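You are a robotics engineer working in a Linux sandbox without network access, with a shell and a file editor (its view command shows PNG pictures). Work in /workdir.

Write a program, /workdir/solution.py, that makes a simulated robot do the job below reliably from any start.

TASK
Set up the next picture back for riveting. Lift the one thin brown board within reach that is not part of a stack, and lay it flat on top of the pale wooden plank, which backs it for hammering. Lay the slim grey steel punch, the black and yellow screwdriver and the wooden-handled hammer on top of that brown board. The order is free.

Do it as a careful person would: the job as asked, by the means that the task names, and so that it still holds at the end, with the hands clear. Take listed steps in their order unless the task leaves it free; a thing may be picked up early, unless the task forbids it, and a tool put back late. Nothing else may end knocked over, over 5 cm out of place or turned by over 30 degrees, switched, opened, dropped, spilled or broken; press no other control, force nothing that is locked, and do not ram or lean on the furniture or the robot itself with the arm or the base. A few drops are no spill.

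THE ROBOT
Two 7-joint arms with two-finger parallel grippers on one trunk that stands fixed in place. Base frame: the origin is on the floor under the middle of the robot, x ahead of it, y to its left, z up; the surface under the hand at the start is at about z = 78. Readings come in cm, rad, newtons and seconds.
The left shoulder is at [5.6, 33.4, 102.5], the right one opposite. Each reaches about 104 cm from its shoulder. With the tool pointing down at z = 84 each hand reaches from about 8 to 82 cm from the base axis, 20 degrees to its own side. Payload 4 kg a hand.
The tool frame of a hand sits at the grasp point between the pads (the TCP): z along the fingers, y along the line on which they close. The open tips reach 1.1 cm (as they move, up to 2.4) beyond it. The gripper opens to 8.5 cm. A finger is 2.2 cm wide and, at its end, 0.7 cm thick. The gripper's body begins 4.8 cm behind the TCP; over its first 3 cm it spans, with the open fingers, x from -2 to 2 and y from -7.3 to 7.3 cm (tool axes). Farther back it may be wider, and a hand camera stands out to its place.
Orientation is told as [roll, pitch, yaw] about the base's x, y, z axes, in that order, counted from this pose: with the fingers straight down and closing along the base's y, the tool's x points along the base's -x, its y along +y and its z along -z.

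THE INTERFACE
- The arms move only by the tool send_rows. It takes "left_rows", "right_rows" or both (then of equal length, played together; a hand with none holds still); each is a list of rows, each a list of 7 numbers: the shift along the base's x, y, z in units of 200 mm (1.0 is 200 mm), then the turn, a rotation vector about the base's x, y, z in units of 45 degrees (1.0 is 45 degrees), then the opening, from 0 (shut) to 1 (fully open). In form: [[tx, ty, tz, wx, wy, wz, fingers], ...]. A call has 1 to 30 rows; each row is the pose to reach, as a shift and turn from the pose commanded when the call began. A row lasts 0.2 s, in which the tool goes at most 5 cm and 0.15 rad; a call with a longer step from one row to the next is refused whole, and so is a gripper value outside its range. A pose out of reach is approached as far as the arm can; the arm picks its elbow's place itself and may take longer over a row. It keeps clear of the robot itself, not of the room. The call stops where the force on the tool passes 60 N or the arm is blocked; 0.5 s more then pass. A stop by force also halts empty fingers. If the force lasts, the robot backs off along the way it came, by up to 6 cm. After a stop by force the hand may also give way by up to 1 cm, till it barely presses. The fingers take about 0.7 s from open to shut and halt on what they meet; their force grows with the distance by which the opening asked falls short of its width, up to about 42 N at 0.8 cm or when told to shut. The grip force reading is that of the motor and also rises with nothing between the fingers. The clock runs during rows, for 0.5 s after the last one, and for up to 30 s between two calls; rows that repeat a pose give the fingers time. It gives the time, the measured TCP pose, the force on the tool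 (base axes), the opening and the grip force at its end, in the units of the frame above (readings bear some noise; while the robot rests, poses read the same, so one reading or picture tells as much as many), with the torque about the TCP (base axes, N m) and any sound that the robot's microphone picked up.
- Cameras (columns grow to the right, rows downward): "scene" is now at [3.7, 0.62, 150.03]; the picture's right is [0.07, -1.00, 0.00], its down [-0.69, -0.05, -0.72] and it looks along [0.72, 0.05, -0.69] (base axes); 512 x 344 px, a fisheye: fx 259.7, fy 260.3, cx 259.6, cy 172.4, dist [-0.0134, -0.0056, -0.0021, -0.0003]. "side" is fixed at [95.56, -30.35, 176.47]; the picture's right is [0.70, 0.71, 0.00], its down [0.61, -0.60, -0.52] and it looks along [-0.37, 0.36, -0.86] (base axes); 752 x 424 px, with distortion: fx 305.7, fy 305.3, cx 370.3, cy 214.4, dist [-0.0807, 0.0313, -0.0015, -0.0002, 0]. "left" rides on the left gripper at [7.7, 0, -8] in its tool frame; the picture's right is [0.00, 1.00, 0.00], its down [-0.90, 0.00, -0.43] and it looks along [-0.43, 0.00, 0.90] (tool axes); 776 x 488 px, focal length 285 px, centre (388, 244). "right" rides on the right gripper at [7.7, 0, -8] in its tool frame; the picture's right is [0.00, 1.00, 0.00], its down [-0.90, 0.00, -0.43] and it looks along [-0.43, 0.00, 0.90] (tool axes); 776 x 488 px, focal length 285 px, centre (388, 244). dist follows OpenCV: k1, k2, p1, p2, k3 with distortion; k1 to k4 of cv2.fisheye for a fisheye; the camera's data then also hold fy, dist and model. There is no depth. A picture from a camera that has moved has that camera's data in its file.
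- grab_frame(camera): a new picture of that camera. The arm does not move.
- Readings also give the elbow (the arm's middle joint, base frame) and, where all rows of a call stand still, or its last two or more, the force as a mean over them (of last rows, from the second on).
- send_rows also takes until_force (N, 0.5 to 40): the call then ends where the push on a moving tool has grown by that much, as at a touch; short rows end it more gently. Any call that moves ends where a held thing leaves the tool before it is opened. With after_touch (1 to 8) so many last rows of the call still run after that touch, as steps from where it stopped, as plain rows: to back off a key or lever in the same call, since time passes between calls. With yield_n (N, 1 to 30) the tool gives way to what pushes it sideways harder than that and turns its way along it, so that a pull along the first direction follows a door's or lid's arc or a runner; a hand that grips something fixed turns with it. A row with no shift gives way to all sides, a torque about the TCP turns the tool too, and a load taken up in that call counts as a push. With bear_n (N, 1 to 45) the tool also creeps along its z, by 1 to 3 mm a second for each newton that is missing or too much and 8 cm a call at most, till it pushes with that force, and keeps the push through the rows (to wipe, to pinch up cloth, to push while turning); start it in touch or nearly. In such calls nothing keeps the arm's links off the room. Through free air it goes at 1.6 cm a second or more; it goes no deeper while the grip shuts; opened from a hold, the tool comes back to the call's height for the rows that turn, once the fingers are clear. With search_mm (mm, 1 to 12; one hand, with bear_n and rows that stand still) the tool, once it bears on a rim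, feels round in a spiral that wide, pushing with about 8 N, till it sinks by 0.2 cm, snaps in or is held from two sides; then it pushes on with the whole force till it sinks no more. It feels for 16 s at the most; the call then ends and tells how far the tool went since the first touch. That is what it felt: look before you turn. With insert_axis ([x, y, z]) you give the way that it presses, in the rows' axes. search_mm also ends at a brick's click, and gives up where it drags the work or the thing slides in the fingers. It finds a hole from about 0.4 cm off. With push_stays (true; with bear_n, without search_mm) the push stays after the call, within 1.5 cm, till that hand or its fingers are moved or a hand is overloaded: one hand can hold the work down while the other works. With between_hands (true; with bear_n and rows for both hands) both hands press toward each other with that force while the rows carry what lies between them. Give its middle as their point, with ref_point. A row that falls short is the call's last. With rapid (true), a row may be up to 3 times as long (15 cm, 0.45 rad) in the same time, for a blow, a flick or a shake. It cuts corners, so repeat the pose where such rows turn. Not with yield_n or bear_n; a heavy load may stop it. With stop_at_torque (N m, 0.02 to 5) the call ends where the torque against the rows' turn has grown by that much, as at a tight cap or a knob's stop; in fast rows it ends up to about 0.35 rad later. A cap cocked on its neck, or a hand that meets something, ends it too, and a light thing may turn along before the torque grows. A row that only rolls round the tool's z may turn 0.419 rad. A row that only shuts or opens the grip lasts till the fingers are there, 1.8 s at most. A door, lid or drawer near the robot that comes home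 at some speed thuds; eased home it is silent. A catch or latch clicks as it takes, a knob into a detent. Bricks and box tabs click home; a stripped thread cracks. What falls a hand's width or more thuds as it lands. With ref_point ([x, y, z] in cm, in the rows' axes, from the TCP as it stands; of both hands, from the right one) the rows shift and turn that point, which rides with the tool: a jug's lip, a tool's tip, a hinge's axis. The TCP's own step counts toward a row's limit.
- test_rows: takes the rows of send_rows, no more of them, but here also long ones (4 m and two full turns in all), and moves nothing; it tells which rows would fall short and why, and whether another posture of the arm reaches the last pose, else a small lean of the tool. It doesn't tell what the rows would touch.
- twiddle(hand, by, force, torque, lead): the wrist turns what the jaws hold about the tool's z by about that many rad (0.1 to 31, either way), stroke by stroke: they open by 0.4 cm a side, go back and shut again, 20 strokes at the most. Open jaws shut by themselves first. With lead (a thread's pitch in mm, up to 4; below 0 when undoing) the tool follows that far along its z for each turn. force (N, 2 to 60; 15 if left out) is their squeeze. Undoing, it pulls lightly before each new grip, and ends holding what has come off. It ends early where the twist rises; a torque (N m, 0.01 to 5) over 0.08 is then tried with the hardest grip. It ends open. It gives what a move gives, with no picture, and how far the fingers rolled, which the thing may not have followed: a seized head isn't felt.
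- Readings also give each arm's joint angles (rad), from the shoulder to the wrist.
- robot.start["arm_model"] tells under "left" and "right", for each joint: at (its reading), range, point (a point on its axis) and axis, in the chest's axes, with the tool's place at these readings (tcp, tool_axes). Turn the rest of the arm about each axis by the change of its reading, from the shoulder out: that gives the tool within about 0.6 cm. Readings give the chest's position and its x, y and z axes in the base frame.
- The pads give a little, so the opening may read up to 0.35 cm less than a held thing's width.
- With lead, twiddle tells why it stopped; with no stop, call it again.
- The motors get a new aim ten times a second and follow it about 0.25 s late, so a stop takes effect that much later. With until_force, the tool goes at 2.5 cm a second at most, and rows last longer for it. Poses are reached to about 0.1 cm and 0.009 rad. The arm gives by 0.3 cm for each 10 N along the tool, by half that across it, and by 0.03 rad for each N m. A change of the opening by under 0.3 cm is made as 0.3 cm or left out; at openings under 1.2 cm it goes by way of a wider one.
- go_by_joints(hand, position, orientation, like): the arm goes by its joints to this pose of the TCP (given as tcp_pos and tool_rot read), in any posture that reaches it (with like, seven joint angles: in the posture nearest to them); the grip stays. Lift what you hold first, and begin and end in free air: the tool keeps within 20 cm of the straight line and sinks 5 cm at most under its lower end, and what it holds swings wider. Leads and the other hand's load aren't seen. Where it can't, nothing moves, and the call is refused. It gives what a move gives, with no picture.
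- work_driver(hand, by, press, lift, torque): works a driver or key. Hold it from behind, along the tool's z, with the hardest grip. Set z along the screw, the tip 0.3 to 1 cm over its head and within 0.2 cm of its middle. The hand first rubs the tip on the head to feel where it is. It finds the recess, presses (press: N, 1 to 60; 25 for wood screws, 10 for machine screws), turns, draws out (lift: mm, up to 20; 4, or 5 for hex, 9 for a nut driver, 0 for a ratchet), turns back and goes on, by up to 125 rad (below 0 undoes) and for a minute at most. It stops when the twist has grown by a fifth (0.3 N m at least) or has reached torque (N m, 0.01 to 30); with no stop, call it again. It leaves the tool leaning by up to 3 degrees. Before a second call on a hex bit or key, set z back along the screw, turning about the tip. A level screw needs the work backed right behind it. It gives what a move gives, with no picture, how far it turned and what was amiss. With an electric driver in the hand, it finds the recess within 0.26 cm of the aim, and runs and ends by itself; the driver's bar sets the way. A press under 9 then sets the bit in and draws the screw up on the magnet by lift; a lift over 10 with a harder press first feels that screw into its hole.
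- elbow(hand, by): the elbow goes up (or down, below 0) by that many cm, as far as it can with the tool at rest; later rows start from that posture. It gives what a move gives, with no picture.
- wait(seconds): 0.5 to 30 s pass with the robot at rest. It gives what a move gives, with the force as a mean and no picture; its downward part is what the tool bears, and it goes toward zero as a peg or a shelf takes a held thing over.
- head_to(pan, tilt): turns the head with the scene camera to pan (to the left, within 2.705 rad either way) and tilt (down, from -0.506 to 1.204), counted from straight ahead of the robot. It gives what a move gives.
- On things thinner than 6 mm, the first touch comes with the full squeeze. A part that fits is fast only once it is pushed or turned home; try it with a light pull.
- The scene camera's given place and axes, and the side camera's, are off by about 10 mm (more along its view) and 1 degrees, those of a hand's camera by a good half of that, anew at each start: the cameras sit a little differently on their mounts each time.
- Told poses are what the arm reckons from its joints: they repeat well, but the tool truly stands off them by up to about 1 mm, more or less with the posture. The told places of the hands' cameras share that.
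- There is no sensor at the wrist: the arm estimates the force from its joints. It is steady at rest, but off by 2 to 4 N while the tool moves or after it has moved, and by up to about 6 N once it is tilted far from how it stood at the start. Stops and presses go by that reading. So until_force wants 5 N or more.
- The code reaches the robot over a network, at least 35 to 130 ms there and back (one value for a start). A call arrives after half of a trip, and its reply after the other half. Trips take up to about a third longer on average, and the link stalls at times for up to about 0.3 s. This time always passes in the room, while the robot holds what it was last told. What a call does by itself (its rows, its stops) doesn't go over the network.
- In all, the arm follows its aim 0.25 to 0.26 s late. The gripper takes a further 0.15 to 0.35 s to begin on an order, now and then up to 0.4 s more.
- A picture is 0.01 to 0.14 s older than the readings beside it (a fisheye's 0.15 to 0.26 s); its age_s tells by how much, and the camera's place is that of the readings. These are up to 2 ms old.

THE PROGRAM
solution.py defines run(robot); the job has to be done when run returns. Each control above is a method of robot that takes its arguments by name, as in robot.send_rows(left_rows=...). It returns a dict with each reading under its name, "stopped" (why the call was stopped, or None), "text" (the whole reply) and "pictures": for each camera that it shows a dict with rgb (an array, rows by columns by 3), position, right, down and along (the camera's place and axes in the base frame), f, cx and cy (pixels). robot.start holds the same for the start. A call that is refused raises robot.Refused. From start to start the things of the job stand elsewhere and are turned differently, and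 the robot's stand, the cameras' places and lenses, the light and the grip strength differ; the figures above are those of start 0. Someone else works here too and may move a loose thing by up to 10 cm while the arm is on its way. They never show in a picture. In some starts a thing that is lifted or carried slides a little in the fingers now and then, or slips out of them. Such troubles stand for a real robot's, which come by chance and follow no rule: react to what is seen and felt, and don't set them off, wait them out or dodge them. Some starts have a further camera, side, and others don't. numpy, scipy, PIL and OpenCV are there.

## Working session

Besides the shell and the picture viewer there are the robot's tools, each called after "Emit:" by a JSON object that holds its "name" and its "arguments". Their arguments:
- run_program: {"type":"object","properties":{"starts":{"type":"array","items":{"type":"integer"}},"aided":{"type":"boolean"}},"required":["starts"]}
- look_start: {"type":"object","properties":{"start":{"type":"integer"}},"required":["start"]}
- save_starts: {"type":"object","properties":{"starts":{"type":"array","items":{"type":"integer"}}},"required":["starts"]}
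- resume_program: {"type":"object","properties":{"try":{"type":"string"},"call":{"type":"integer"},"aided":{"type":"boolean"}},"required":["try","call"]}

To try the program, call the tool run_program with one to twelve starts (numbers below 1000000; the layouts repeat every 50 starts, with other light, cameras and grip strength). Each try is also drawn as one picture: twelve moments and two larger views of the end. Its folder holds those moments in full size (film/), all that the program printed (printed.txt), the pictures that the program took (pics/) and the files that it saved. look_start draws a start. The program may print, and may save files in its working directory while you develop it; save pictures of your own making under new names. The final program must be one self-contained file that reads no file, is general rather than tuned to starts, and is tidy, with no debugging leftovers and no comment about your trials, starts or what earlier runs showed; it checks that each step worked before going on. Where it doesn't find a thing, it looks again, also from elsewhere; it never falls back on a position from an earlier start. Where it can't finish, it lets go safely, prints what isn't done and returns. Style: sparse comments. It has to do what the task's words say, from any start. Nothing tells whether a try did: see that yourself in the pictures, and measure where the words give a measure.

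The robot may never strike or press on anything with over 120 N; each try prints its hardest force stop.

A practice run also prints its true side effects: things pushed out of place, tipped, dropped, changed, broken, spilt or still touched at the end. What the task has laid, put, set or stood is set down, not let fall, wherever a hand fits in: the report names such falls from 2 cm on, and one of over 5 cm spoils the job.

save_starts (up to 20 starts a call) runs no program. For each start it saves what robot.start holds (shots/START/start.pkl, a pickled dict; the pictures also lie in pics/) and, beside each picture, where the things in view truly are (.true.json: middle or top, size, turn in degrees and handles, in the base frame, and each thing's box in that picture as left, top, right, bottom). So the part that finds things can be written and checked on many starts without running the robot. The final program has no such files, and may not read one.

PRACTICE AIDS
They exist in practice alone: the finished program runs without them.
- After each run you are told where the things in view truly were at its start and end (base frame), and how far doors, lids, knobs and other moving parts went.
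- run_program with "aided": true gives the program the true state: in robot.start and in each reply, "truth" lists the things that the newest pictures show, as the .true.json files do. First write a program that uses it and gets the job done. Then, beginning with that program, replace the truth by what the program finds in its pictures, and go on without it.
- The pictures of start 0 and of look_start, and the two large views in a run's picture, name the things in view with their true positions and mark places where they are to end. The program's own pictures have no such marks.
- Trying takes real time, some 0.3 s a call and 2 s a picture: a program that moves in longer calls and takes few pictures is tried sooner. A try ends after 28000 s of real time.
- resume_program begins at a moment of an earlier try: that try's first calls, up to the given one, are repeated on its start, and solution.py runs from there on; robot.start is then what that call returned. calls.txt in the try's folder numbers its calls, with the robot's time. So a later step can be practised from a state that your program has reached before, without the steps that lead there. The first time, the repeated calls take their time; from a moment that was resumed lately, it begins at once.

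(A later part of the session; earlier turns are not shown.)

Emit:
{"name": "run_program", "arguments": {"starts": [0,1,2,3,4,5,6,7,8,9,10,11]}}

```text
start 0: the program ran to its end; ended at 27 s after 20 calls; force stops 0; side effects: none; picture: runs/006_start0/film.png
truly, at the start (base frame, cm): work board middle [72.0, 23.0, 87.4], turned -90.0 degrees; scrap plank middle [45.1, 11.8, 78.6], turned -9.0 degrees; nail punch middle [36.6, -4.6, 78.5], turned -24.0 degrees; screwdriver middle [96.5, -7.0, 78.9], turned 71.0 degrees; hammer middle [57.2, -15.7, 79.2], turned 109.0 degrees; paint brush middle [39.0, 80.0, 78.8], turned -82.0 degrees; picture hanger middle [71.3, 0.7, 78.1], turned -150.0 degrees; glue bottle middle [39.0, 96.0, 86.7], turned -80.0 degrees; ink pad middle [64.0, 59.0, 78.8], turned -90.0 degrees
truly, at the end (base frame, cm): work board middle [72.0, 23.0, 87.4], turned -90.0 degrees; scrap plank middle [45.1, 11.8, 78.6], turned -9.0 degrees; nail punch middle [36.6, -4.6, 78.5], turned -24.0 degrees; screwdriver middle [96.5, -7.0, 78.9], turned 71.0 degrees; hammer middle [57.2, -15.7, 79.2], turned 109.0 degrees; picture hanger ring middle [72.1, -0.7, 78.1], turned to -2.9 degrees (shut 0.0, open 100.0); picture hanger middle [71.3, 0.7, 78.1], turned -150.0 degrees; hand cleaner tub middle [72.0, 23.0, 82.5], turned -90.0 degrees; tile shard middle [91.2, 21.7, 77.5], turned -90.0 degrees; paint brush middle [39.0, 80.0, 78.8], turned -82.0 degrees; picture hanger middle [90.0, -34.7, 79.3], turned 147.0 degrees; picture hanger ring middle [90.6, -35.7, 80.0], turned to 26.7 degrees (shut 0.0, open 100.0); mortar crumb middle [83.7, 30.9, 77.6], turned -90.0 degrees
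truly, parts that move: picture hanger ring turns from 0 (shut) to 100 (open) degrees: -2.9 at the start, -2.9 to 26.7 on the way, 26.7 at the end; picture hanger ring turns from 0 (shut) to 100 (open) degrees: 26.7 at the start, 26.7 to 26.7 on the way, 26.7 at the end; picture hanger ring turns from 0 (shut) to 100 (open) degrees: 5.9 at the start, 5.9 to 5.9 on the way, 5.9 at the end; picture hanger ring turns from 0 (shut) to 100 (open) degrees: 29.5 at the start, 29.5 to 29.5 on the way, 29.5 at the end; picture hanger ring turns from 0 (shut) to 100 (open) degrees: -2.9 at the start, -2.9 to -2.9 on the way, -2.9 at the end
park True [-0.934  0.082  0.133  1.506 -0.014  1.555 -2.241]
[ 0.314  0.314 -0.276  1.257  0.084  1.581  2.566] [18.4, -29.59, 142.52] 5.2 0.9324769973754883
[ 42. -32. 110.] True [0.03 0.11 0.   1.56 0.   1.46 2.76] [-0.066  0.117 -0.103  1.56   0.01   1.463  2.756] 1.9
[ 46.   0. 112.] True [0.69 0.51 0.   0.94 0.   1.69 2.36] [ 0.565  0.527 -0.257  0.932  0.129  1.691  2.281] 1.9
[ 46.  20. 110.] True [ 0.76  0.7   0.    0.77 -0.36  1.43  0.99] [ 0.707  0.702 -0.136  0.768 -0.262  1.417  0.953] 2.4
[ 55.  12. 112.] True [ 0.9   0.68  0.    0.73  0.34  1.45 -0.89] [ 1.07   0.695  0.478  0.745 -0.012  1.426 -0.744] 2.5
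[ 50. -32. 110.] True [ 0.1   0.13  0.    1.58  0.12  1.2  -0.48] [ 0.595  0.133  0.579  1.595  0.021  1.189 -0.38 ] 2.9
[ 72. -24. 108.] True [ 0.24  0.48  0.    1.3   0.32  0.82 -0.58] [ 0.55   0.503  0.511  1.311 -0.061  0.801 -0.309] 1.2
[ 82.  -2. 108.] True [ 0.43  0.77  0.    0.9   0.19  0.71 -0.26] [ 0.543  0.77   0.276  0.902 -0.12   0.712 -0.099] 1.8

start 1: the program ran to its end; ended at 28 s after 20 calls; force stops 0; side effects: none; picture: runs/006_start1/film.png
truly, at the start (base frame, cm): work board middle [72.0, 18.0, 87.4], turned -90.0 degrees; scrap plank middle [40.8, 15.4, 78.6], turned 63.0 degrees; nail punch middle [50.3, -44.6, 78.5], turned 12.0 degrees; screwdriver middle [100.9, -11.2, 78.9], turned 28.0 degrees; hammer middle [74.3, -17.6, 79.2], turned 36.0 degrees; hand cleaner tub middle [72.0, 18.0, 82.5], turned -90.0 degrees
truly, at the end (base frame, cm): work board middle [72.0, 18.0, 87.4], turned -90.0 degrees; scrap plank middle [40.8, 15.4, 78.6], turned 63.0 degrees; nail punch middle [50.3, -44.6, 78.5], turned 12.0 degrees; screwdriver middle [100.9, -11.2, 78.9], turned 28.0 degrees; hammer middle [74.3, -17.6, 79.2], turned 36.0 degrees; picture hanger ring middle [72.1, -5.7, 78.1], turned to -2.9 degrees (shut 0.0, open 100.0); hand cleaner tub middle [72.0, 18.0, 82.5], turned -90.0 degrees; tile shard middle [91.2, 16.8, 77.5], turned -90.0 degrees; paint brush middle [39.0, 75.0, 78.8], turned -82.0 degrees; mortar crumb middle [83.7, 25.9, 77.6], turned -90.0 degrees; glue bottle middle [39.0, 91.0, 86.7], turned -80.0 degrees
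truly, parts that move: picture hanger ring turns from 0 (shut) to 100 (open) degrees: -2.9 at the start, -2.9 to -2.9 on the way, -2.9 at the end; picture hanger ring turns from 0 (shut) to 100 (open) degrees: -2.9 at the start, -2.9 to -2.9 on the way, -2.9 at the end; picture hanger ring turns from 0 (shut) to 100 (open) degrees: 29.5 at the start, 29.5 to 29.5 on the way, 29.5 at the end; picture hanger ring turns from 0 (shut) to 100 (open) degrees: 26.7 at the start, 26.7 to 26.7 on the way, 26.7 at the end; picture hanger ring turns from 0 (shut) to 100 (open) degrees: 5.9 at the start, 5.9 to 5.9 on the way, 5.9 at the end
park True [-0.815  0.079  0.271  1.51  -0.026  1.555  2.866]
[-0.368  0.25  -0.934  1.438  0.199  1.552  2.588] [14.92, -37.3, 143.39] 7.5 0.7934563159942627
[ 42. -32. 110.] True [0.03 0.11 0.   1.56 0.   1.46 2.77] [-0.634  0.182 -0.796  1.539  0.131  1.478  2.628] 1.0
[ 46.   0. 112.] True [0.69 0.51 0.   0.94 0.   1.69 2.36] [ 0.353  0.613 -0.782  0.916  0.428  1.749  2.094] 1.7
[ 46.  20. 110.] True [ 0.76  0.7   0.    0.77 -0.36  1.43  0.99] [ 0.559  0.756 -0.588  0.747  0.087  1.412  0.798] 2.0
[ 55.  12. 112.] True [ 0.9   0.68  0.    0.73  0.34  1.45 -0.89] [ 0.902  0.686  0.024  0.721  0.316  1.461 -0.876] 2.6
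[ 50. -32. 110.] True [ 0.1   0.13  0.    1.58  0.12  1.2  -0.48] [ 0.215  0.129  0.14   1.576  0.094  1.203 -0.452] 2.4
[ 72. -24. 108.] True [ 0.24  0.48  0.    1.31  0.32  0.82 -0.58] [ 0.309  0.469  0.117  1.309  0.232  0.808 -0.51 ] 1.8
[ 82.  -2. 108.] True [ 0.43  0.76  0.    0.9   0.19  0.71 -0.26] [ 0.41   0.766 -0.044  0.897  0.225  0.714 -0.278] 1.5

start 2: the program ran to its end; ended at 29 s after 20 calls; force stops 0; side effects: none; picture: runs/006_start2/film.png
truly, at the start (base frame, cm): work board middle [77.0, 23.0, 87.4], turned -90.0 degrees; scrap plank middle [48.7, 28.6, 78.6], turned -108.0 degrees; nail punch middle [60.1, -37.0, 78.5], turned 137.0 degrees; screwdriver middle [97.1, -11.7, 78.9], turned 96.0 degrees; hammer middle [74.4, -13.5, 79.2], turned -129.0 degrees; hand cleaner tub middle [77.0, 23.0, 82.5], turned -90.0 degrees
truly, at the end (base frame, cm): work board middle [77.0, 23.0, 87.4], turned -90.0 degrees; scrap plank middle [48.7, 28.6, 78.6], turned -108.0 degrees; nail punch middle [60.1, -37.0, 78.5], turned 137.0 degrees; screwdriver middle [97.1, -11.7, 78.9], turned 96.0 degrees; hammer middle [74.4, -13.5, 79.2], turned -129.0 degrees; picture hanger ring middle [77.1, -0.7, 78.1], turned to -2.9 degrees (shut 0.0, open 100.0); picture hanger middle [76.3, 0.7, 78.1], turned -150.0 degrees; hand cleaner tub middle [77.0, 23.0, 82.5], turned -90.0 degrees; tile shard middle [96.2, 21.7, 77.5], turned -90.0 degrees; paint brush middle [44.0, 80.0, 78.8], turned -82.0 degrees
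truly, parts that move: picture hanger ring turns from 0 (shut) to 100 (open) degrees: -2.9 at the start, -2.9 to -2.9 on the way, -2.9 at the end; picture hanger ring turns from 0 (shut) to 100 (open) degrees: -2.9 at the start, -2.9 to -2.9 on the way, -2.9 at the end; picture hanger ring turns from 0 (shut) to 100 (open) degrees: 26.7 at the start, 26.7 to 26.7 on the way, 26.7 at the end; picture hanger ring turns from 0 (shut) to 100 (open) degrees: 29.5 at the start, 29.5 to 29.5 on the way, 29.5 at the end
park True [-2.011  0.66  -1.836  1.473  0.649  1.808  2.311]
[ 4.850e-01  2.860e-01 -2.000e-03  1.283e+00  0.000e+00  1.573e+00
  2.653e+00] [16.72, -28.0, 142.9] 7.3 1.3768515586853027
[ 42. -32. 110.] True [0.03 0.11 0.   1.56 0.   1.46 2.76] [ 0.161  0.112  0.152  1.569 -0.016  1.463  2.789] 1.6
[ 46.   0. 112.] True [0.69 0.51 0.   0.94 0.   1.69 2.36] [ 6.820e-01  5.150e-01 -2.000e-03  9.320e-01 -2.000e-03  1.698e+00
  2.370e+00] 2.3
[ 46.  20. 110.] True [ 0.76  0.7   0.    0.77 -0.36  1.43  0.99] [ 0.803  0.696  0.124  0.768 -0.45   1.454  1.031] 2.2
[ 55.  12. 112.] True [ 0.9   0.68  0.    0.73  0.34  1.45 -0.89] [ 1.141  0.717  0.702  0.756 -0.185  1.431 -0.66 ] 2.7
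[ 50. -32. 110.] True [ 0.1   0.13  0.    1.58  0.12  1.2  -0.48] [ 0.798  0.154  0.836  1.597 -0.033  1.196 -0.321] 2.2
[ 72. -24. 108.] True [ 0.24  0.48  0.    1.31  0.32  0.82 -0.58] [ 0.641  0.524  0.681  1.325 -0.206  0.801 -0.202] 1.4
[ 82.  -2. 108.] True [ 0.43  0.76  0.    0.9   0.19  0.71 -0.26] [ 0.613  0.78   0.454  0.916 -0.323  0.714  0.01 ] 1.7

start 3: the program ran to its end; ended at 28 s after 20 calls; force stops 0; side effects: none; picture: runs/006_start3/film.png
truly, at the start (base frame, cm): work board middle [77.0, 23.0, 87.4], turned -90.0 degrees; scrap plank middle [51.7, 32.3, 78.6], turned 87.0 degrees; nail punch middle [42.5, -9.3, 78.5], turned 131.0 degrees; screwdriver middle [91.0, 0.2, 78.9], turned 67.0 degrees; hammer middle [66.9, -8.8, 79.2], turned 76.0 degrees; hand cleaner tub middle [77.0, 23.0, 82.5], turned -90.0 degrees
truly, at the end (base frame, cm): work board middle [77.0, 23.0, 87.4], turned -90.0 degrees; scrap plank middle [51.7, 32.3, 78.6], turned 87.0 degrees; nail punch middle [42.5, -9.3, 78.5], turned 131.0 degrees; screwdriver middle [91.0, 0.2, 78.9], turned 67.0 degrees; hammer middle [66.9, -8.8, 79.2], turned 76.0 degrees; picture hanger ring middle [77.1, -0.7, 78.1], turned to -2.9 degrees (shut 0.0, open 100.0); picture hanger middle [76.3, 0.7, 78.1], turned -150.0 degrees; hand cleaner tub middle [77.0, 23.0, 82.5], turned -90.0 degrees; tile shard middle [96.2, 21.7, 77.5], turned -90.0 degrees; paint brush middle [44.0, 80.0, 78.8], turned -82.0 degrees
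truly, parts that move: picture hanger ring turns from 0 (shut) to 100 (open) degrees: -2.9 at the start, -2.9 to -2.9 on the way, -2.9 at the end; picture hanger ring turns from 0 (shut) to 100 (open) degrees: -2.9 at the start, -2.9 to -2.9 on the way, -2.9 at the end; picture hanger ring turns from 0 (shut) to 100 (open) degrees: 26.7 at the start, 26.7 to 26.7 on the way, 26.7 at the end; picture hanger ring turns from 0 (shut) to 100 (open) degrees: 29.5 at the start, 29.5 to 29.5 on the way, 29.5 at the end
park True [ 1.061 -0.688  1.208  1.525  0.658  1.834  2.218]
[ 0.227  0.344 -0.433  1.236  0.141  1.593  2.506] [19.7, -30.38, 142.19] 6.7 0.90718674659729
[ 42. -32. 110.] True [0.03 0.11 0.   1.56 0.   1.46 2.76] [-0.199  0.124 -0.253  1.555  0.03   1.468  2.737] 1.4
[ 46.   0. 112.] True [0.69 0.51 0.   0.94 0.   1.69 2.36] [ 0.49   0.548 -0.428  0.923  0.225  1.709  2.224] 1.8
[ 46.  20. 110.] True [ 0.76  0.7   0.    0.77 -0.36  1.43  0.99] [ 0.667  0.717 -0.243  0.75  -0.19   1.422  0.923] 2.2
[ 55.  12. 112.] True [ 0.9   0.68  0.    0.73  0.34  1.45 -0.89] [ 1.016  0.689  0.34   0.73   0.087  1.438 -0.777] 2.4
[ 50. -32. 110.] True [ 0.1   0.13  0.    1.58  0.12  1.2  -0.48] [ 0.457  0.126  0.421  1.593  0.047  1.189 -0.403] 2.2
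[ 72. -24. 108.] True [ 0.24  0.48  0.    1.31  0.32  0.82 -0.58] [ 0.485  0.485  0.403  1.316  0.023  0.792 -0.368] 1.6
[ 82.  -2. 108.] True [ 0.43  0.76  0.    0.9   0.19  0.71 -0.26] [ 0.511  0.768  0.192  0.894 -0.019  0.716 -0.159] 1.4

start 4: the program ran to its end; ended at 29 s after 20 calls; force stops 0; side effects: none; picture: runs/006_start4/film.png
truly, at the start (base frame, cm): work board middle [72.0, 18.0, 87.4], turned -90.0 degrees; scrap plank middle [41.9, 14.5, 78.6], turned 97.0 degrees; nail punch middle [47.0, -51.4, 78.5], turned -151.0 degrees; screwdriver middle [99.4, -4.7, 78.9], turned 12.0 degrees; hammer middle [62.6, -21.5, 79.2], turned 157.0 degrees; hand cleaner tub middle [72.0, 18.0, 82.5], turned -90.0 degrees
truly, at the end (base frame, cm): work board middle [72.0, 18.0, 87.4], turned -90.0 degrees; scrap plank middle [41.9, 14.5, 78.6], turned 97.0 degrees; nail punch middle [47.0, -51.4, 78.5], turned -151.0 degrees; screwdriver middle [99.4, -4.7, 78.9], turned 12.0 degrees; hammer middle [62.6, -21.5, 79.2], turned 157.0 degrees; picture hanger ring middle [72.1, -5.7, 78.1], turned to -2.9 degrees (shut 0.0, open 100.0); hand cleaner tub middle [72.0, 18.0, 82.5], turned -90.0 degrees; tile shard middle [91.2, 16.7, 77.5], turned -90.0 degrees; paint brush middle [39.0, 75.0, 78.8], turned -82.0 degrees; mortar crumb middle [83.7, 25.9, 77.6], turned -90.0 degrees; glue bottle middle [39.0, 91.0, 86.7], turned -80.0 degrees
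truly, parts that move: picture hanger ring turns from 0 (shut) to 100 (open) degrees: -2.9 at the start, -2.9 to -2.9 on the way, -2.9 at the end; picture hanger ring turns from 0 (shut) to 100 (open) degrees: 26.7 at the start, 26.7 to 26.7 on the way, 26.7 at the end; picture hanger ring turns from 0 (shut) to 100 (open) degrees: 5.9 at the start, 5.9 to 5.9 on the way, 5.9 at the end; picture hanger ring turns from 0 (shut) to 100 (open) degrees: 29.5 at the start, 29.5 to 29.5 on the way, 29.5 at the end
park True [-2.091  0.436 -1.578  1.475  0.435  1.656  2.34 ]
[-0.106  0.325 -0.454  1.265  0.14   1.581  2.815] [19.0, -35.0, 142.51] 8.7 1.3153879642486572
[ 42. -32. 110.] True [ 0.03  0.11  0.    1.56 -0.    1.46  2.76] [-0.283  0.127 -0.358  1.557  0.045  1.461  2.717] 1.3
[ 46.   0. 112.] True [ 0.69  0.51  0.    0.94 -0.    1.69  2.36] [ 0.454  0.56  -0.504  0.92   0.26   1.716  2.199] 2.4
[ 46.  20. 110.] True [ 0.76  0.7   0.    0.77 -0.36  1.43  0.99] [ 0.635  0.73  -0.347  0.744 -0.103  1.422  0.885] 2.1
[ 55.  12. 112.] True [ 0.9   0.68  0.    0.73  0.34  1.45 -0.89] [ 0.984  0.681  0.246  0.74   0.161  1.433 -0.813] 2.4
[ 50. -32. 110.] True [ 0.1   0.13  0.    1.58  0.12  1.2  -0.48] [ 0.422  0.131  0.38   1.585  0.056  1.197 -0.412] 2.2
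[ 72. -24. 108.] True [ 0.24  0.48  0.    1.3   0.32  0.82 -0.58] [ 0.452  0.485  0.346  1.311  0.07   0.798 -0.396] 1.4
[ 82.  -2. 108.] True [ 0.43  0.77  0.    0.9   0.19  0.71 -0.26] [ 0.49   0.763  0.145  0.904  0.031  0.702 -0.183] 1.4

start 5: the program ran to its end; ended at 28 s after 20 calls; force stops 0; side effects: none; picture: runs/006_start5/film.png
truly, at the start (base frame, cm): work board middle [67.0, 18.0, 87.4], turned -90.0 degrees; scrap plank middle [38.7, 16.6, 78.6], turned 73.0 degrees; nail punch middle [33.4, -43.9, 78.5], turned 63.0 degrees; screwdriver middle [88.0, -12.1, 78.9], turned 153.0 degrees; hammer middle [55.2, -37.9, 79.2], turned -157.0 degrees; hand cleaner tub middle [67.0, 18.0, 82.5], turned -90.0 degrees; picture hanger ring middle [67.1, -5.7, 78.1], turned to -2.9 degrees (shut 0.0, open 100.0); picture hanger middle [66.3, -4.3, 78.1], turned -150.0 degrees
truly, at the end (base frame, cm): work board middle [67.0, 18.0, 87.4], turned -90.0 degrees; scrap plank middle [38.7, 16.6, 78.6], turned 73.0 degrees; nail punch middle [33.4, -43.9, 78.5], turned 63.0 degrees; screwdriver middle [88.0, -12.1, 78.9], turned 153.0 degrees; hammer middle [55.2, -37.9, 79.2], turned -157.0 degrees; tile shard middle [86.2, 16.7, 77.5], turned -90.0 degrees; hand cleaner tub middle [67.0, 18.0, 82.5], turned -90.0 degrees; paint brush middle [34.0, 75.0, 78.8], turned -82.0 degrees; glue bottle middle [34.0, 91.0, 86.7], turned -80.0 degrees; mortar crumb middle [78.7, 25.9, 77.6], turned -90.0 degrees
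truly, parts that move: picture hanger ring turns from 0 (shut) to 100 (open) degrees: -2.9 at the start, -2.9 to -2.9 on the way, -2.9 at the end; picture hanger ring turns from 0 (shut) to 100 (open) degrees: 26.7 at the start, 26.7 to 26.7 on the way, 26.7 at the end; picture hanger ring turns from 0 (shut) to 100 (open) degrees: 29.5 at the start, 29.5 to 29.5 on the way, 29.5 at the end; picture hanger ring turns from 0 (shut) to 100 (open) degrees: 5.9 at the start, 5.9 to 5.9 on the way, 5.9 at the end
park True [-0.866  0.082  0.208  1.504 -0.017  1.559  2.8  ]
[-0.314  0.325 -0.691  1.306  0.206  1.58   2.793] [18.19, -37.71, 142.51] 8.5 1.3873035907745361
[ 42. -32. 110.] True [ 0.03  0.11  0.    1.56 -0.    1.46  2.76] [-0.489  0.147 -0.604  1.553  0.087  1.464  2.674] 0.8
[ 46.   0. 112.] True [0.69 0.51 0.   0.94 0.   1.69 2.36] [ 0.387  0.586 -0.672  0.922  0.36   1.728  2.14 ] 1.7
[ 46.  20. 110.] True [ 0.76  0.7   0.    0.77 -0.36  1.43  0.99] [ 0.586  0.742 -0.492  0.75   0.007  1.408  0.831] 2.0
[ 55.  12. 112.] True [ 0.9   0.68  0.    0.73  0.34  1.45 -0.89] [ 0.934  0.686  0.112  0.724  0.253  1.449 -0.853] 2.5
[ 50. -32. 110.] True [ 0.1   0.13  0.    1.58  0.12  1.2  -0.48] [ 0.288  0.124  0.22   1.588  0.084  1.189 -0.442] 2.2
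[ 72. -24. 108.] True [ 0.24  0.48  0.    1.31  0.32  0.82 -0.58] [ 0.356  0.473  0.187  1.312  0.192  0.799 -0.485] 1.8
[ 82.  -2. 108.] True [ 0.43  0.76  0.    0.9   0.19  0.71 -0.26] [ 0.438  0.766  0.012  0.89   0.176  0.719 -0.255] 1.5

start 6: the program ran to its end; ended at 27 s after 20 calls; force stops 0; side effects: none; picture: runs/006_start6/film.png
truly, at the start (base frame, cm): work board middle [67.0, 23.0, 87.4], turned -90.0 degrees; scrap plank middle [37.9, 16.7, 78.6], turned -1.0 degrees; nail punch middle [60.2, -28.2, 78.5], turned 119.0 degrees; screwdriver middle [99.1, -4.6, 78.9], turned 53.0 degrees; hammer middle [56.6, -13.5, 79.2], turned 174.0 degrees; picture hanger middle [66.3, 0.7, 78.1], turned -150.0 degrees; ink pad middle [59.0, 59.0, 78.8], turned -90.0 degrees; tile shard middle [74.1, 50.3, 77.5], turned -90.0 degrees; picture hanger middle [85.0, -34.7, 79.3], turned 147.0 degrees; picture hanger middle [83.5, -37.2, 79.2], turned -125.0 degrees
truly, at the end (base frame, cm): work board middle [67.0, 23.0, 87.4], turned -90.0 degrees; scrap plank middle [37.9, 16.7, 78.6], turned -1.0 degrees; nail punch middle [60.2, -28.2, 78.5], turned 119.0 degrees; screwdriver middle [99.1, -4.6, 78.9], turned 53.0 degrees; hammer middle [56.6, -13.5, 79.2], turned 174.0 degrees; picture hanger middle [66.3, 0.7, 78.1], turned -150.0 degrees; tile shard middle [86.2, 21.7, 77.5], turned -90.0 degrees; hand cleaner tub middle [67.0, 23.0, 82.5], turned -90.0 degrees; paint brush middle [34.0, 80.0, 78.8], turned -82.0 degrees; picture hanger middle [85.0, -34.7, 79.3], turned 147.0 degrees; picture hanger ring middle [85.6, -35.7, 80.0], turned to 26.7 degrees (shut 0.0, open 100.0); picture hanger ring middle [86.2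, -35.8, 79.6], turned to 26.6 degrees (shut 0.0, open 100.0); picture hanger middle [86.9, -36.0, 79.8], turned -90.0 degrees; picture hanger middle [86.4, -36.0, 79.4], turned 83.0 degrees; glue bottle middle [34.0, 96.0, 86.7], turned -80.0 degrees; mortar crumb middle [78.7, 30.9, 77.6], turned -90.0 degrees
truly, parts that move: picture hanger ring turns from 0 (shut) to 100 (open) degrees: -2.9 at the start, -2.9 to -2.9 on the way, -2.9 at the end; picture hanger ring turns from 0 (shut) to 100 (open) degrees: 26.7 at the start, 26.7 to 26.7 on the way, 26.7 at the end; picture hanger ring turns from 0 (shut) to 100 (open) degrees: 29.5 at the start, 29.5 to 29.5 on the way, 29.5 at the end; picture hanger ring turns from 0 (shut) to 100 (open) degrees: -6.9 at the start, -6.9 to -6.9 on the way, -6.9 at the end; picture hanger ring turns from 0 (shut) to 100 (open) degrees: 5.9 at the start, 5.9 to 5.9 on the way, 5.9 at the end; picture hanger ring turns from 0 (shut) to 100 (open) degrees: 26.6 at the start, 26.6 to 26.6 on the way, 26.6 at the end
park True [-1.319  0.098 -0.302  1.494  0.024  1.555  2.967]
[ 0.028  0.485 -0.599  1.065  0.267  1.663  2.601] [25.29, -33.11, 139.9] 7.9 0.7033946514129639
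[ 42. -32. 110.] True [0.03 0.11 0.   1.56 0.   1.47 2.76] [-0.403  0.14  -0.496  1.552  0.065  1.464  2.695] 1.1
[ 46.   0. 112.] True [0.69 0.51 0.   0.94 0.   1.69 2.36] [ 0.415  0.576 -0.599  0.918  0.312  1.724  2.162] 1.8
[ 46.  20. 110.] True [ 0.76  0.7   0.    0.77 -0.36  1.43  0.99] [ 0.606  0.735 -0.429  0.749 -0.04   1.41   0.85 ] 2.1
[ 55.  12. 112.] True [ 0.9   0.68  0.    0.73  0.34  1.45 -0.89] [ 0.955  0.681  0.169  0.737  0.213  1.435 -0.836] 2.4
[ 50. -32. 110.] True [ 0.1   0.13  0.    1.58  0.12  1.2  -0.48] [ 0.33   0.127  0.271  1.585  0.077  1.194 -0.429] 2.3
[ 72. -24. 108.] True [ 0.24  0.48  0.    1.3   0.32  0.82 -0.58] [ 0.403  0.48   0.267  1.309  0.127  0.801 -0.436] 1.4
[ 82.  -2. 108.] True [ 0.43  0.76  0.    0.9   0.19  0.71 -0.26] [ 0.461  0.764  0.077  0.901  0.098  0.703 -0.213] 1.5

start 7: the program ran to its end; ended at 26 s after 20 calls; force stops 0; side effects: none; picture: runs/006_start7/film.png
truly, at the start (base frame, cm): work board middle [72.0, 23.0, 87.4], turned -90.0 degrees; scrap plank middle [41.7, 43.4, 78.6], turned 99.0 degrees; nail punch middle [42.3, -41.9, 78.5], turned -129.0 degrees; screwdriver middle [93.7, -11.2, 78.9], turned -66.0 degrees; hammer middle [53.5, -1.4, 79.2], turned 155.0 degrees; hand cleaner tub middle [72.0, 23.0, 82.5], turned -90.0 degrees; ink pad middle [64.0, 59.0, 78.8], turned -90.0 degrees; tile shard middle [79.1, 50.3, 77.5], turned -90.0 degrees; mortar lump middle [79.7, 57.4, 78.3], turned -90.0 degrees; mortar lump middle [84.5, 50.9, 77.8], turned -90.0 degrees
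truly, at the end (base frame, cm): work board middle [72.0, 23.0, 87.4], turned -90.0 degrees; scrap plank middle [41.7, 43.4, 78.6], turned 99.0 degrees; nail punch middle [42.3, -41.9, 78.5], turned -129.0 degrees; screwdriver middle [93.7, -11.2, 78.9], turned -66.0 degrees; hammer middle [53.5, -1.4, 79.2], turned 155.0 degrees; picture hanger ring middle [72.1, -0.7, 78.1], turned to -2.9 degrees (shut 0.0, open 100.0); picture hanger middle [71.3, 0.7, 78.1], turned -150.0 degrees; hand cleaner tub middle [72.0, 23.0, 82.5], turned -90.0 degrees; tile shard middle [91.2, 21.7, 77.5], turned -90.0 degrees; paint brush middle [39.0, 80.0, 78.8], turned -82.0 degrees; picture hanger middle [90.0, -34.7, 79.3], turned 147.0 degrees; picture hanger ring middle [90.6, -35.7, 80.0], turned to 26.7 degrees (shut 0.0, open 100.0); mortar crumb middle [83.7, 30.9, 77.6], turned -90.0 degrees
truly, parts that move: picture hanger ring turns from 0 (shut) to 100 (open) degrees: 26.7 at the start, 26.7 to 26.7 on the way, 26.7 at the end; picture hanger ring turns from 0 (shut) to 100 (open) degrees: 29.5 at the start, 29.5 to 29.5 on the way, 29.5 at the end; picture hanger ring turns from 0 (shut) to 100 (open) degrees: -2.9 at the start, -2.9 to -2.9 on the way, -2.9 at the end; picture hanger ring turns from 0 (shut) to 100 (open) degrees: 5.9 at the start, 5.9 to 5.9 on the way, 5.9 at the end
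park True [-0.106  0.108  1.084  1.527 -0.099  1.562 -2.911]
[ 0.033  0.489 -0.599  1.058  0.267  1.663  2.595] [25.49, -33.01, 139.81] 6.7 1.0249836444854736
[ 42. -32. 110.] True [0.03 0.11 0.   1.56 0.   1.46 2.76] [-0.4    0.138 -0.494  1.555  0.066  1.463  2.695] 1.2
[ 46.   0. 112.] True [0.69 0.51 0.   0.94 0.   1.69 2.36] [ 0.415  0.574 -0.6    0.923  0.314  1.719  2.164] 1.7
[ 46.  20. 110.] True [ 0.76  0.7   0.    0.77 -0.36  1.43  0.99] [ 0.604  0.733 -0.433  0.752 -0.042  1.408  0.857] 2.0
[ 55.  12. 112.] True [ 0.9   0.68  0.    0.73  0.34  1.45 -0.89] [ 0.958  0.679  0.171  0.74   0.216  1.433 -0.841] 2.5
[ 50. -32. 110.] True [ 0.1   0.13  0.    1.58  0.12  1.2  -0.48] [ 0.33   0.126  0.272  1.588  0.073  1.19  -0.433] 2.2
[ 72. -24. 108.] True [ 0.24  0.48  0.    1.31  0.32  0.82 -0.58] [ 0.405  0.48   0.269  1.306  0.126  0.805 -0.436] 1.4
[ 82.  -2. 108.] True [ 0.43  0.76  0.    0.9   0.19  0.71 -0.26] [ 0.466  0.763  0.082  0.902  0.103  0.703 -0.218] 1.5

start 8: the program ran to its end; ended at 28 s after 20 calls; force stops 0; side effects: none; picture: runs/006_start8/film.png
truly, at the start (base frame, cm): work board middle [67.0, 23.0, 87.4], turned -90.0 degrees; scrap plank middle [40.2, 18.0, 78.6], turned 151.0 degrees; nail punch middle [31.1, -8.5, 78.5], turned -35.0 degrees; screwdriver middle [76.3, -10.9, 78.9], turned 138.0 degrees; hammer middle [52.0, -15.2, 79.2], turned 155.0 degrees; hand cleaner tub middle [67.0, 23.0, 82.5], turned -90.0 degrees; picture hanger middle [66.3, 0.7, 78.1], turned -150.0 degrees; mortar crumb middle [78.7, 30.9, 77.6], turned -90.0 degrees; tile shard middle [74.1, 50.3, 77.5], turned -90.0 degrees; ink pad middle [59.0, 59.0, 78.8], turned -90.0 degrees
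truly, at the end (base frame, cm): work board middle [67.0, 23.0, 87.4], turned -90.0 degrees; scrap plank middle [40.2, 18.0, 78.6], turned 151.0 degrees; nail punch middle [31.1, -8.5, 78.5], turned -35.0 degrees; screwdriver middle [76.3, -10.9, 78.9], turned 138.0 degrees; hammer middle [52.0, -15.2, 79.2], turned 155.0 degrees; picture hanger ring middle [67.1, -0.7, 78.1], turned to -2.9 degrees (shut 0.0, open 100.0); picture hanger middle [66.3, 0.7, 78.1], turned -150.0 degrees; tile shard middle [86.2, 21.7, 77.5], turned -90.0 degrees; paint brush middle [34.0, 80.0, 78.8], turned -82.0 degrees; picture hanger middle [85.0, -34.7, 79.3], turned 147.0 degrees; picture hanger ring middle [85.6, -35.7, 80.0], turned to 26.7 degrees (shut 0.0, open 100.0); picture hanger ring middle [86.2, -35.8, 79.6], turned to 26.6 degrees (shut 0.0, open 100.0); picture hanger middle [86.9, -36.0, 79.8], turned -90.0 degrees; picture hanger middle [86.4, -36.0, 79.4], turned 83.0 degrees; glue bottle middle [34.0, 96.0, 86.7], turned -80.0 degrees; mortar crumb middle [78.7, 30.9, 77.6], turned -90.0 degrees
truly, parts that move: picture hanger ring turns from 0 (shut) to 100 (open) degrees: -2.9 at the start, -2.9 to 26.7 on the way, 26.7 at the end; picture hanger ring turns from 0 (shut) to 100 (open) degrees: 26.7 at the start, 26.7 to 26.7 on the way, 26.7 at the end; picture hanger ring turns from 0 (shut) to 100 (open) degrees: 29.5 at the start, 29.5 to 29.5 on the way, 29.5 at the end; picture hanger ring turns from 0 (shut) to 100 (open) degrees: 5.9 at the start, 5.9 to 5.9 on the way, 5.9 at the end; picture hanger ring turns from 0 (shut) to 100 (open) degrees: -2.9 at the start, -2.9 to -2.9 on the way, -2.9 at the end; picture hanger ring turns from 0 (shut)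 to 100 (open) degrees: 26.6 at the start, 26.6 to 26.6 on the way, 26.6 at the end
park True [-1.319  0.098 -0.297  1.489  0.024  1.56   2.913]
[ 0.248  0.356 -0.429  1.218  0.145  1.597  2.492] [20.08, -29.99, 142.02] 6.9 0.5636346340179443
[ 42. -32. 110.] True [0.03 0.11 0.   1.56 0.   1.46 2.76] [-0.199  0.122 -0.25   1.557  0.026  1.466  2.74 ] 1.1
[ 46.   0. 112.] True [0.69 0.51 0.   0.94 0.   1.69 2.36] [ 0.492  0.553 -0.426  0.915  0.22   1.716  2.225] 1.8
[ 46.  20. 110.] True [ 0.76  0.7   0.    0.77 -0.36  1.43  0.99] [ 0.668  0.712 -0.244  0.757 -0.187  1.415  0.916] 2.3
[ 55.  12. 112.] True [ 0.9   0.68  0.    0.73  0.34  1.45 -0.89] [ 1.021  0.686  0.34   0.742  0.093  1.429 -0.787] 2.6
[ 50. -32. 110.] True [ 0.1   0.13  0.    1.58  0.12  1.2  -0.48] [ 0.494  0.129  0.463  1.59   0.042  1.192 -0.405] 2.5
[ 72. -24. 108.] True [ 0.24  0.48  0.    1.3   0.33  0.82 -0.58] [ 0.489  0.487  0.41   1.314  0.017  0.792 -0.361] 1.5
[ 82.  -2. 108.] True [ 0.43  0.77  0.    0.9   0.19  0.71 -0.26] [ 0.508  0.766  0.192  0.902 -0.031  0.705 -0.147] 1.5

start 9: the program ran to its end; ended at 25 s after 20 calls; force stops 0; side effects: none; picture: runs/006_start9/film.png
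truly, at the start (base frame, cm): work board middle [77.0, 23.0, 87.4], turned -90.0 degrees; scrap plank middle [50.0, 16.2, 78.6], turned 167.0 degrees; nail punch middle [40.9, -36.1, 78.5], turned -111.0 degrees; screwdriver middle [105.8, -21.1, 78.9], turned 17.0 degrees; hammer middle [70.4, -13.9, 79.2], turned 136.0 degrees; paint brush middle [44.0, 80.0, 78.8], turned -82.0 degrees; glue bottle middle [44.0, 96.0, 86.7], turned -80.0 degrees; ink pad middle [69.0, 59.0, 78.8], turned -90.0 degrees; rubber stamp middle [65.0, 85.0, 81.9], turned -90.0 degrees
truly, at the end (base frame, cm): work board middle [77.0, 23.0, 87.4], turned -90.0 degrees; scrap plank middle [50.0, 16.2, 78.6], turned 167.0 degrees; nail punch middle [40.9, -36.1, 78.5], turned -111.0 degrees; screwdriver middle [105.8, -21.1, 78.9], turned 17.0 degrees; hammer middle [70.4, -13.9, 79.2], turned 136.0 degrees; picture hanger ring middle [77.1, -0.7, 78.1], turned to -2.9 degrees (shut 0.0, open 100.0); picture hanger middle [76.3, 0.7, 78.1], turned -150.0 degrees; hand cleaner tub middle [77.0, 23.0, 82.5], turned -90.0 degrees; tile shard middle [96.2, 21.7, 77.5], turned -90.0 degrees; paint brush middle [44.0, 80.0, 78.8], turned -82.0 degrees
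truly, parts that move: picture hanger ring turns from 0 (shut) to 100 (open) degrees: -2.9 at the start, -2.9 to -2.9 on the way, -2.9 at the end; picture hanger ring turns from 0 (shut) to 100 (open) degrees: -2.9 at the start, -2.9 to -2.9 on the way, -2.9 at the end; picture hanger ring turns from 0 (shut) to 100 (open) degrees: 26.7 at the start, 26.7 to 26.7 on the way, 26.7 at the end; picture hanger ring turns from 0 (shut) to 100 (open) degrees: 29.5 at the start, 29.5 to 29.5 on the way, 29.5 at the end
park True [-0.543  0.082  0.567  1.515 -0.042  1.559 -2.265]
[ 0.192  0.349 -0.489  1.237  0.161  1.593  2.491] [20.0, -30.9, 142.09] 4.9 0.5758588314056396
[ 42. -32. 110.] True [ 0.03  0.11  0.    1.56 -0.    1.46  2.76] [-0.248  0.126 -0.311  1.557  0.035  1.464  2.728] 1.3
[ 46.   0. 112.] True [0.69 0.51 0.   0.94 0.   1.69 2.36] [ 0.471  0.555 -0.471  0.922  0.246  1.712  2.208] 1.8
[ 46.  20. 110.] True [ 0.76  0.7   0.    0.77 -0.36  1.43  0.99] [ 0.639  0.723 -0.323  0.754 -0.129  1.414  0.892] 2.2
[ 55.  12. 112.] True [ 0.9   0.68  0.    0.73  0.34  1.45 -0.89] [ 1.012  0.684  0.316  0.74   0.113  1.429 -0.792] 2.7
[ 50. -32. 110.] True [ 0.1   0.13  0.    1.58  0.12  1.2  -0.48] [ 0.436  0.126  0.398  1.59   0.051  1.19  -0.408] 2.4
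[ 72. -24. 108.] True [ 0.24  0.47  0.    1.31  0.33  0.82 -0.58] [ 0.463  0.487  0.365  1.309  0.056  0.799 -0.389] 1.4
[ 82.  -2. 108.] True [ 0.43  0.76  0.    0.9   0.19  0.71 -0.26] [ 0.494  0.766  0.155  0.897  0.012  0.71  -0.169] 1.5

start 10: the program ran to its end; ended at 28 s after 20 calls; force stops 0; side effects: none; picture: runs/006_start10/film.png
truly, at the start (base frame, cm): work board middle [67.0, 23.0, 87.4], turned -90.0 degrees; scrap plank middle [38.9, 8.0, 78.6], turned 111.0 degrees; nail punch middle [57.2, -33.2, 78.5], turned 77.0 degrees; screwdriver middle [90.5, -17.7, 78.9], turned 103.0 degrees; hammer middle [76.9, -2.0, 79.2], turned 72.0 degrees; picture hanger ring middle [67.1, -0.7, 78.1], turned to -2.9 degrees (shut 0.0, open 100.0); picture hanger middle [66.3, 0.7, 78.1], turned -150.0 degrees; mortar crumb middle [78.7, 30.9, 77.6], turned -90.0 degrees
truly, at the end (base frame, cm): work board middle [67.0, 23.0, 87.4], turned -90.0 degrees; scrap plank middle [38.9, 8.0, 78.6], turned 111.0 degrees; nail punch middle [57.2, -33.2, 78.5], turned 77.0 degrees; screwdriver middle [90.5, -17.7, 78.9], turned 103.0 degrees; hammer middle [76.9, -2.0, 79.2], turned 72.0 degrees; picture hanger ring middle [67.1, -0.7, 78.1], turned to -2.9 degrees (shut 0.0, open 100.0); picture hanger middle [66.3, 0.7, 78.1], turned -150.0 degrees; tile shard middle [86.2, 21.8, 77.5], turned -90.0 degrees; hand cleaner tub middle [67.0, 23.0, 82.5], turned -90.0 degrees; paint brush middle [34.0, 80.0, 78.8], turned -82.0 degrees; picture hanger middle [85.0, -34.7, 79.3], turned 147.0 degrees; picture hanger ring middle [85.6, -35.7, 80.0], turned to 26.7 degrees (shut 0.0, open 100.0); picture hanger ring middle [86.2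, -35.8, 79.6], turned to 26.6 degrees (shut 0.0, open 100.0); picture hanger middle [86.9, -36.0, 79.8], turned -90.0 degrees; glue bottle middle [34.0, 96.0, 86.7], turned -80.0 degrees; picture hanger middle [86.4, -35.9, 79.4], turned 83.0 degrees
truly, parts that move: picture hanger ring turns from 0 (shut) to 100 (open) degrees: -2.9 at the start, -2.9 to 26.7 on the way, 26.7 at the end; picture hanger ring turns from 0 (shut) to 100 (open) degrees: 26.7 at the start, 26.7 to 26.7 on the way, 26.7 at the end; picture hanger ring turns from 0 (shut) to 100 (open) degrees: 29.5 at the start, 29.5 to 29.5 on the way, 29.5 at the end; picture hanger ring turns from 0 (shut) to 100 (open) degrees: 5.9 at the start, 5.9 to 5.9 on the way, 5.9 at the end; picture hanger ring turns from 0 (shut) to 100 (open) degrees: -2.9 at the start, -2.9 to -2.9 on the way, -2.9 at the end; picture hanger ring turns from 0 (shut) to 100 (open) degrees: 26.6 at the start, 26.6 to 26.6 on the way, 26.6 at the end
park True [-0.963  0.08   0.103  1.504 -0.014  1.555  2.953]
[ 0.209  0.438 -0.241  1.073  0.101  1.642  2.721] [23.41, -29.88, 140.7] 8.0 1.6551845073699951
[ 42. -32. 110.] True [ 0.03  0.11  0.    1.56 -0.    1.46  2.77] [-0.093  0.117 -0.129  1.559  0.012  1.466  2.758] 1.3
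[ 46.   0. 112.] True [ 0.69  0.51  0.    0.94 -0.    1.69  2.36] [ 0.55   0.529 -0.291  0.932  0.15   1.696  2.272] 1.9
[ 46.  20. 110.] True [ 0.76  0.7   0.    0.77 -0.36  1.43  0.99] [ 0.698  0.71  -0.164  0.754 -0.241  1.428  0.937] 1.9
[ 55.  12. 112.] True [ 0.9   0.68  0.    0.73  0.34  1.45 -0.89] [ 1.051  0.691  0.438  0.742  0.012  1.431 -0.749] 2.4
[ 50. -32. 110.] True [ 0.1   0.13  0.    1.58  0.12  1.2  -0.48] [ 0.564  0.133  0.55   1.59   0.024  1.194 -0.384] 2.2
[ 72. -24. 108.] True [ 0.24  0.47  0.    1.31  0.32  0.82 -0.58] [ 0.536  0.497  0.492  1.316 -0.047  0.796 -0.314] 1.5
[ 82.  -2. 108.] True [ 0.43  0.76  0.    0.9   0.19  0.71 -0.26] [ 0.539  0.77   0.264  0.899 -0.103  0.714 -0.113] 1.4

start 11: the program ran to its end; ended at 28 s after 20 calls; force stops 0; side effects: none; picture: runs/006_start11/film.png
truly, at the start (base frame, cm): work board middle [67.0, 23.0, 87.4], turned -90.0 degrees; scrap plank middle [40.0, 6.8, 78.6], turned 115.0 degrees; nail punch middle [32.9, -33.4, 78.5], turned -172.0 degrees; screwdriver middle [48.8, -28.8, 78.9], turned 144.0 degrees; hammer middle [87.8, -4.4, 79.2], turned 130.0 degrees; picture hanger middle [66.3, 0.7, 78.1], turned -150.0 degrees
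truly, at the end (base frame, cm): work board middle [67.0, 23.0, 87.4], turned -90.0 degrees; scrap plank middle [40.0, 6.8, 78.6], turned 115.0 degrees; nail punch middle [32.9, -33.4, 78.5], turned -172.0 degrees; screwdriver middle [48.8, -28.8, 78.9], turned 144.0 degrees; hammer middle [87.8, -4.4, 79.2], turned 130.0 degrees; picture hanger ring middle [67.1, -0.7, 78.1], turned to -2.9 degrees (shut 0.0, open 100.0); picture hanger middle [66.3, 0.7, 78.1], turned -150.0 degrees; tile shard middle [86.2, 21.7, 77.5], turned -90.0 degrees; paint brush middle [34.0, 80.0, 78.8], turned -82.0 degrees; picture hanger ring middle [85.6, -35.7, 80.0], turned to 26.7 degrees (shut 0.0, open 100.0); picture hanger middle [86.9, -36.0, 79.8], turned -90.0 degrees; picture hanger middle [86.4, -36.0, 79.4], turned 83.0 degrees; glue bottle middle [34.0, 96.0, 86.7], turned -80.0 degrees; mortar crumb middle [78.7, 30.9, 77.6], turned -90.0 degrees
truly, parts that move: picture hanger ring turns from 0 (shut) to 100 (open) degrees: -2.9 at the start, -2.9 to -2.9 on the way, -2.9 at the end; picture hanger ring turns from 0 (shut) to 100 (open) degrees: 26.7 at the start, 26.7 to 26.7 on the way, 26.7 at the end; picture hanger ring turns from 0 (shut) to 100 (open) degrees: -6.9 at the start, -6.9 to -6.9 on the way, -6.9 at the end; picture hanger ring turns from 0 (shut) to 100 (open) degrees: 29.5 at the start, 29.5 to 29.5 on the way, 29.5 at the end; picture hanger ring turns from 0 (shut) to 100 (open) degrees: 5.9 at the start, 5.9 to 5.9 on the way, 5.9 at the end; picture hanger ring turns from 0 (shut) to 100 (open) degrees: -2.9 at the start, -2.9 to -2.9 on the way, -2.9 at the end
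park True [-2.002  0.232 -1.197  1.478  0.213  1.576  2.564]
[ 0.061  0.298 -0.56   1.312  0.157  1.571  2.541] [18.1, -32.89, 142.78] 7.0 0.5834765434265137
[ 42. -32. 110.] True [ 0.03  0.11  0.    1.56 -0.    1.46  2.76] [-0.309  0.133 -0.386  1.553  0.049  1.464  2.71 ] 1.5
[ 46.   0. 112.] True [ 0.69  0.51  0.    0.94 -0.    1.69  2.36] [ 0.445  0.562 -0.527  0.922  0.276  1.716  2.192] 2.4
[ 46.  20. 110.] True [ 0.76  0.7   0.    0.77 -0.36  1.43  0.99] [ 0.625  0.728 -0.37   0.754 -0.091  1.41   0.876] 2.4
[ 55.  12. 112.] True [ 0.9   0.68  0.    0.73  0.34  1.45 -0.89] [ 0.983  0.686  0.23   0.733  0.176  1.436 -0.826] 2.3
[ 50. -32. 110.] True [ 0.1   0.13  0.    1.58  0.12  1.2  -0.48] [ 0.401  0.129  0.36   1.587  0.056  1.196 -0.412] 2.3
[ 72. -24. 108.] True [ 0.24  0.48  0.    1.31  0.33  0.82 -0.58] [ 0.422  0.482  0.297  1.311  0.105  0.798 -0.426] 1.4
[ 82.  -2. 108.] True [ 0.43  0.76  0.    0.9   0.19  0.71 -0.26] [ 0.475  0.763  0.103  0.908  0.077  0.698 -0.202] 1.6
```

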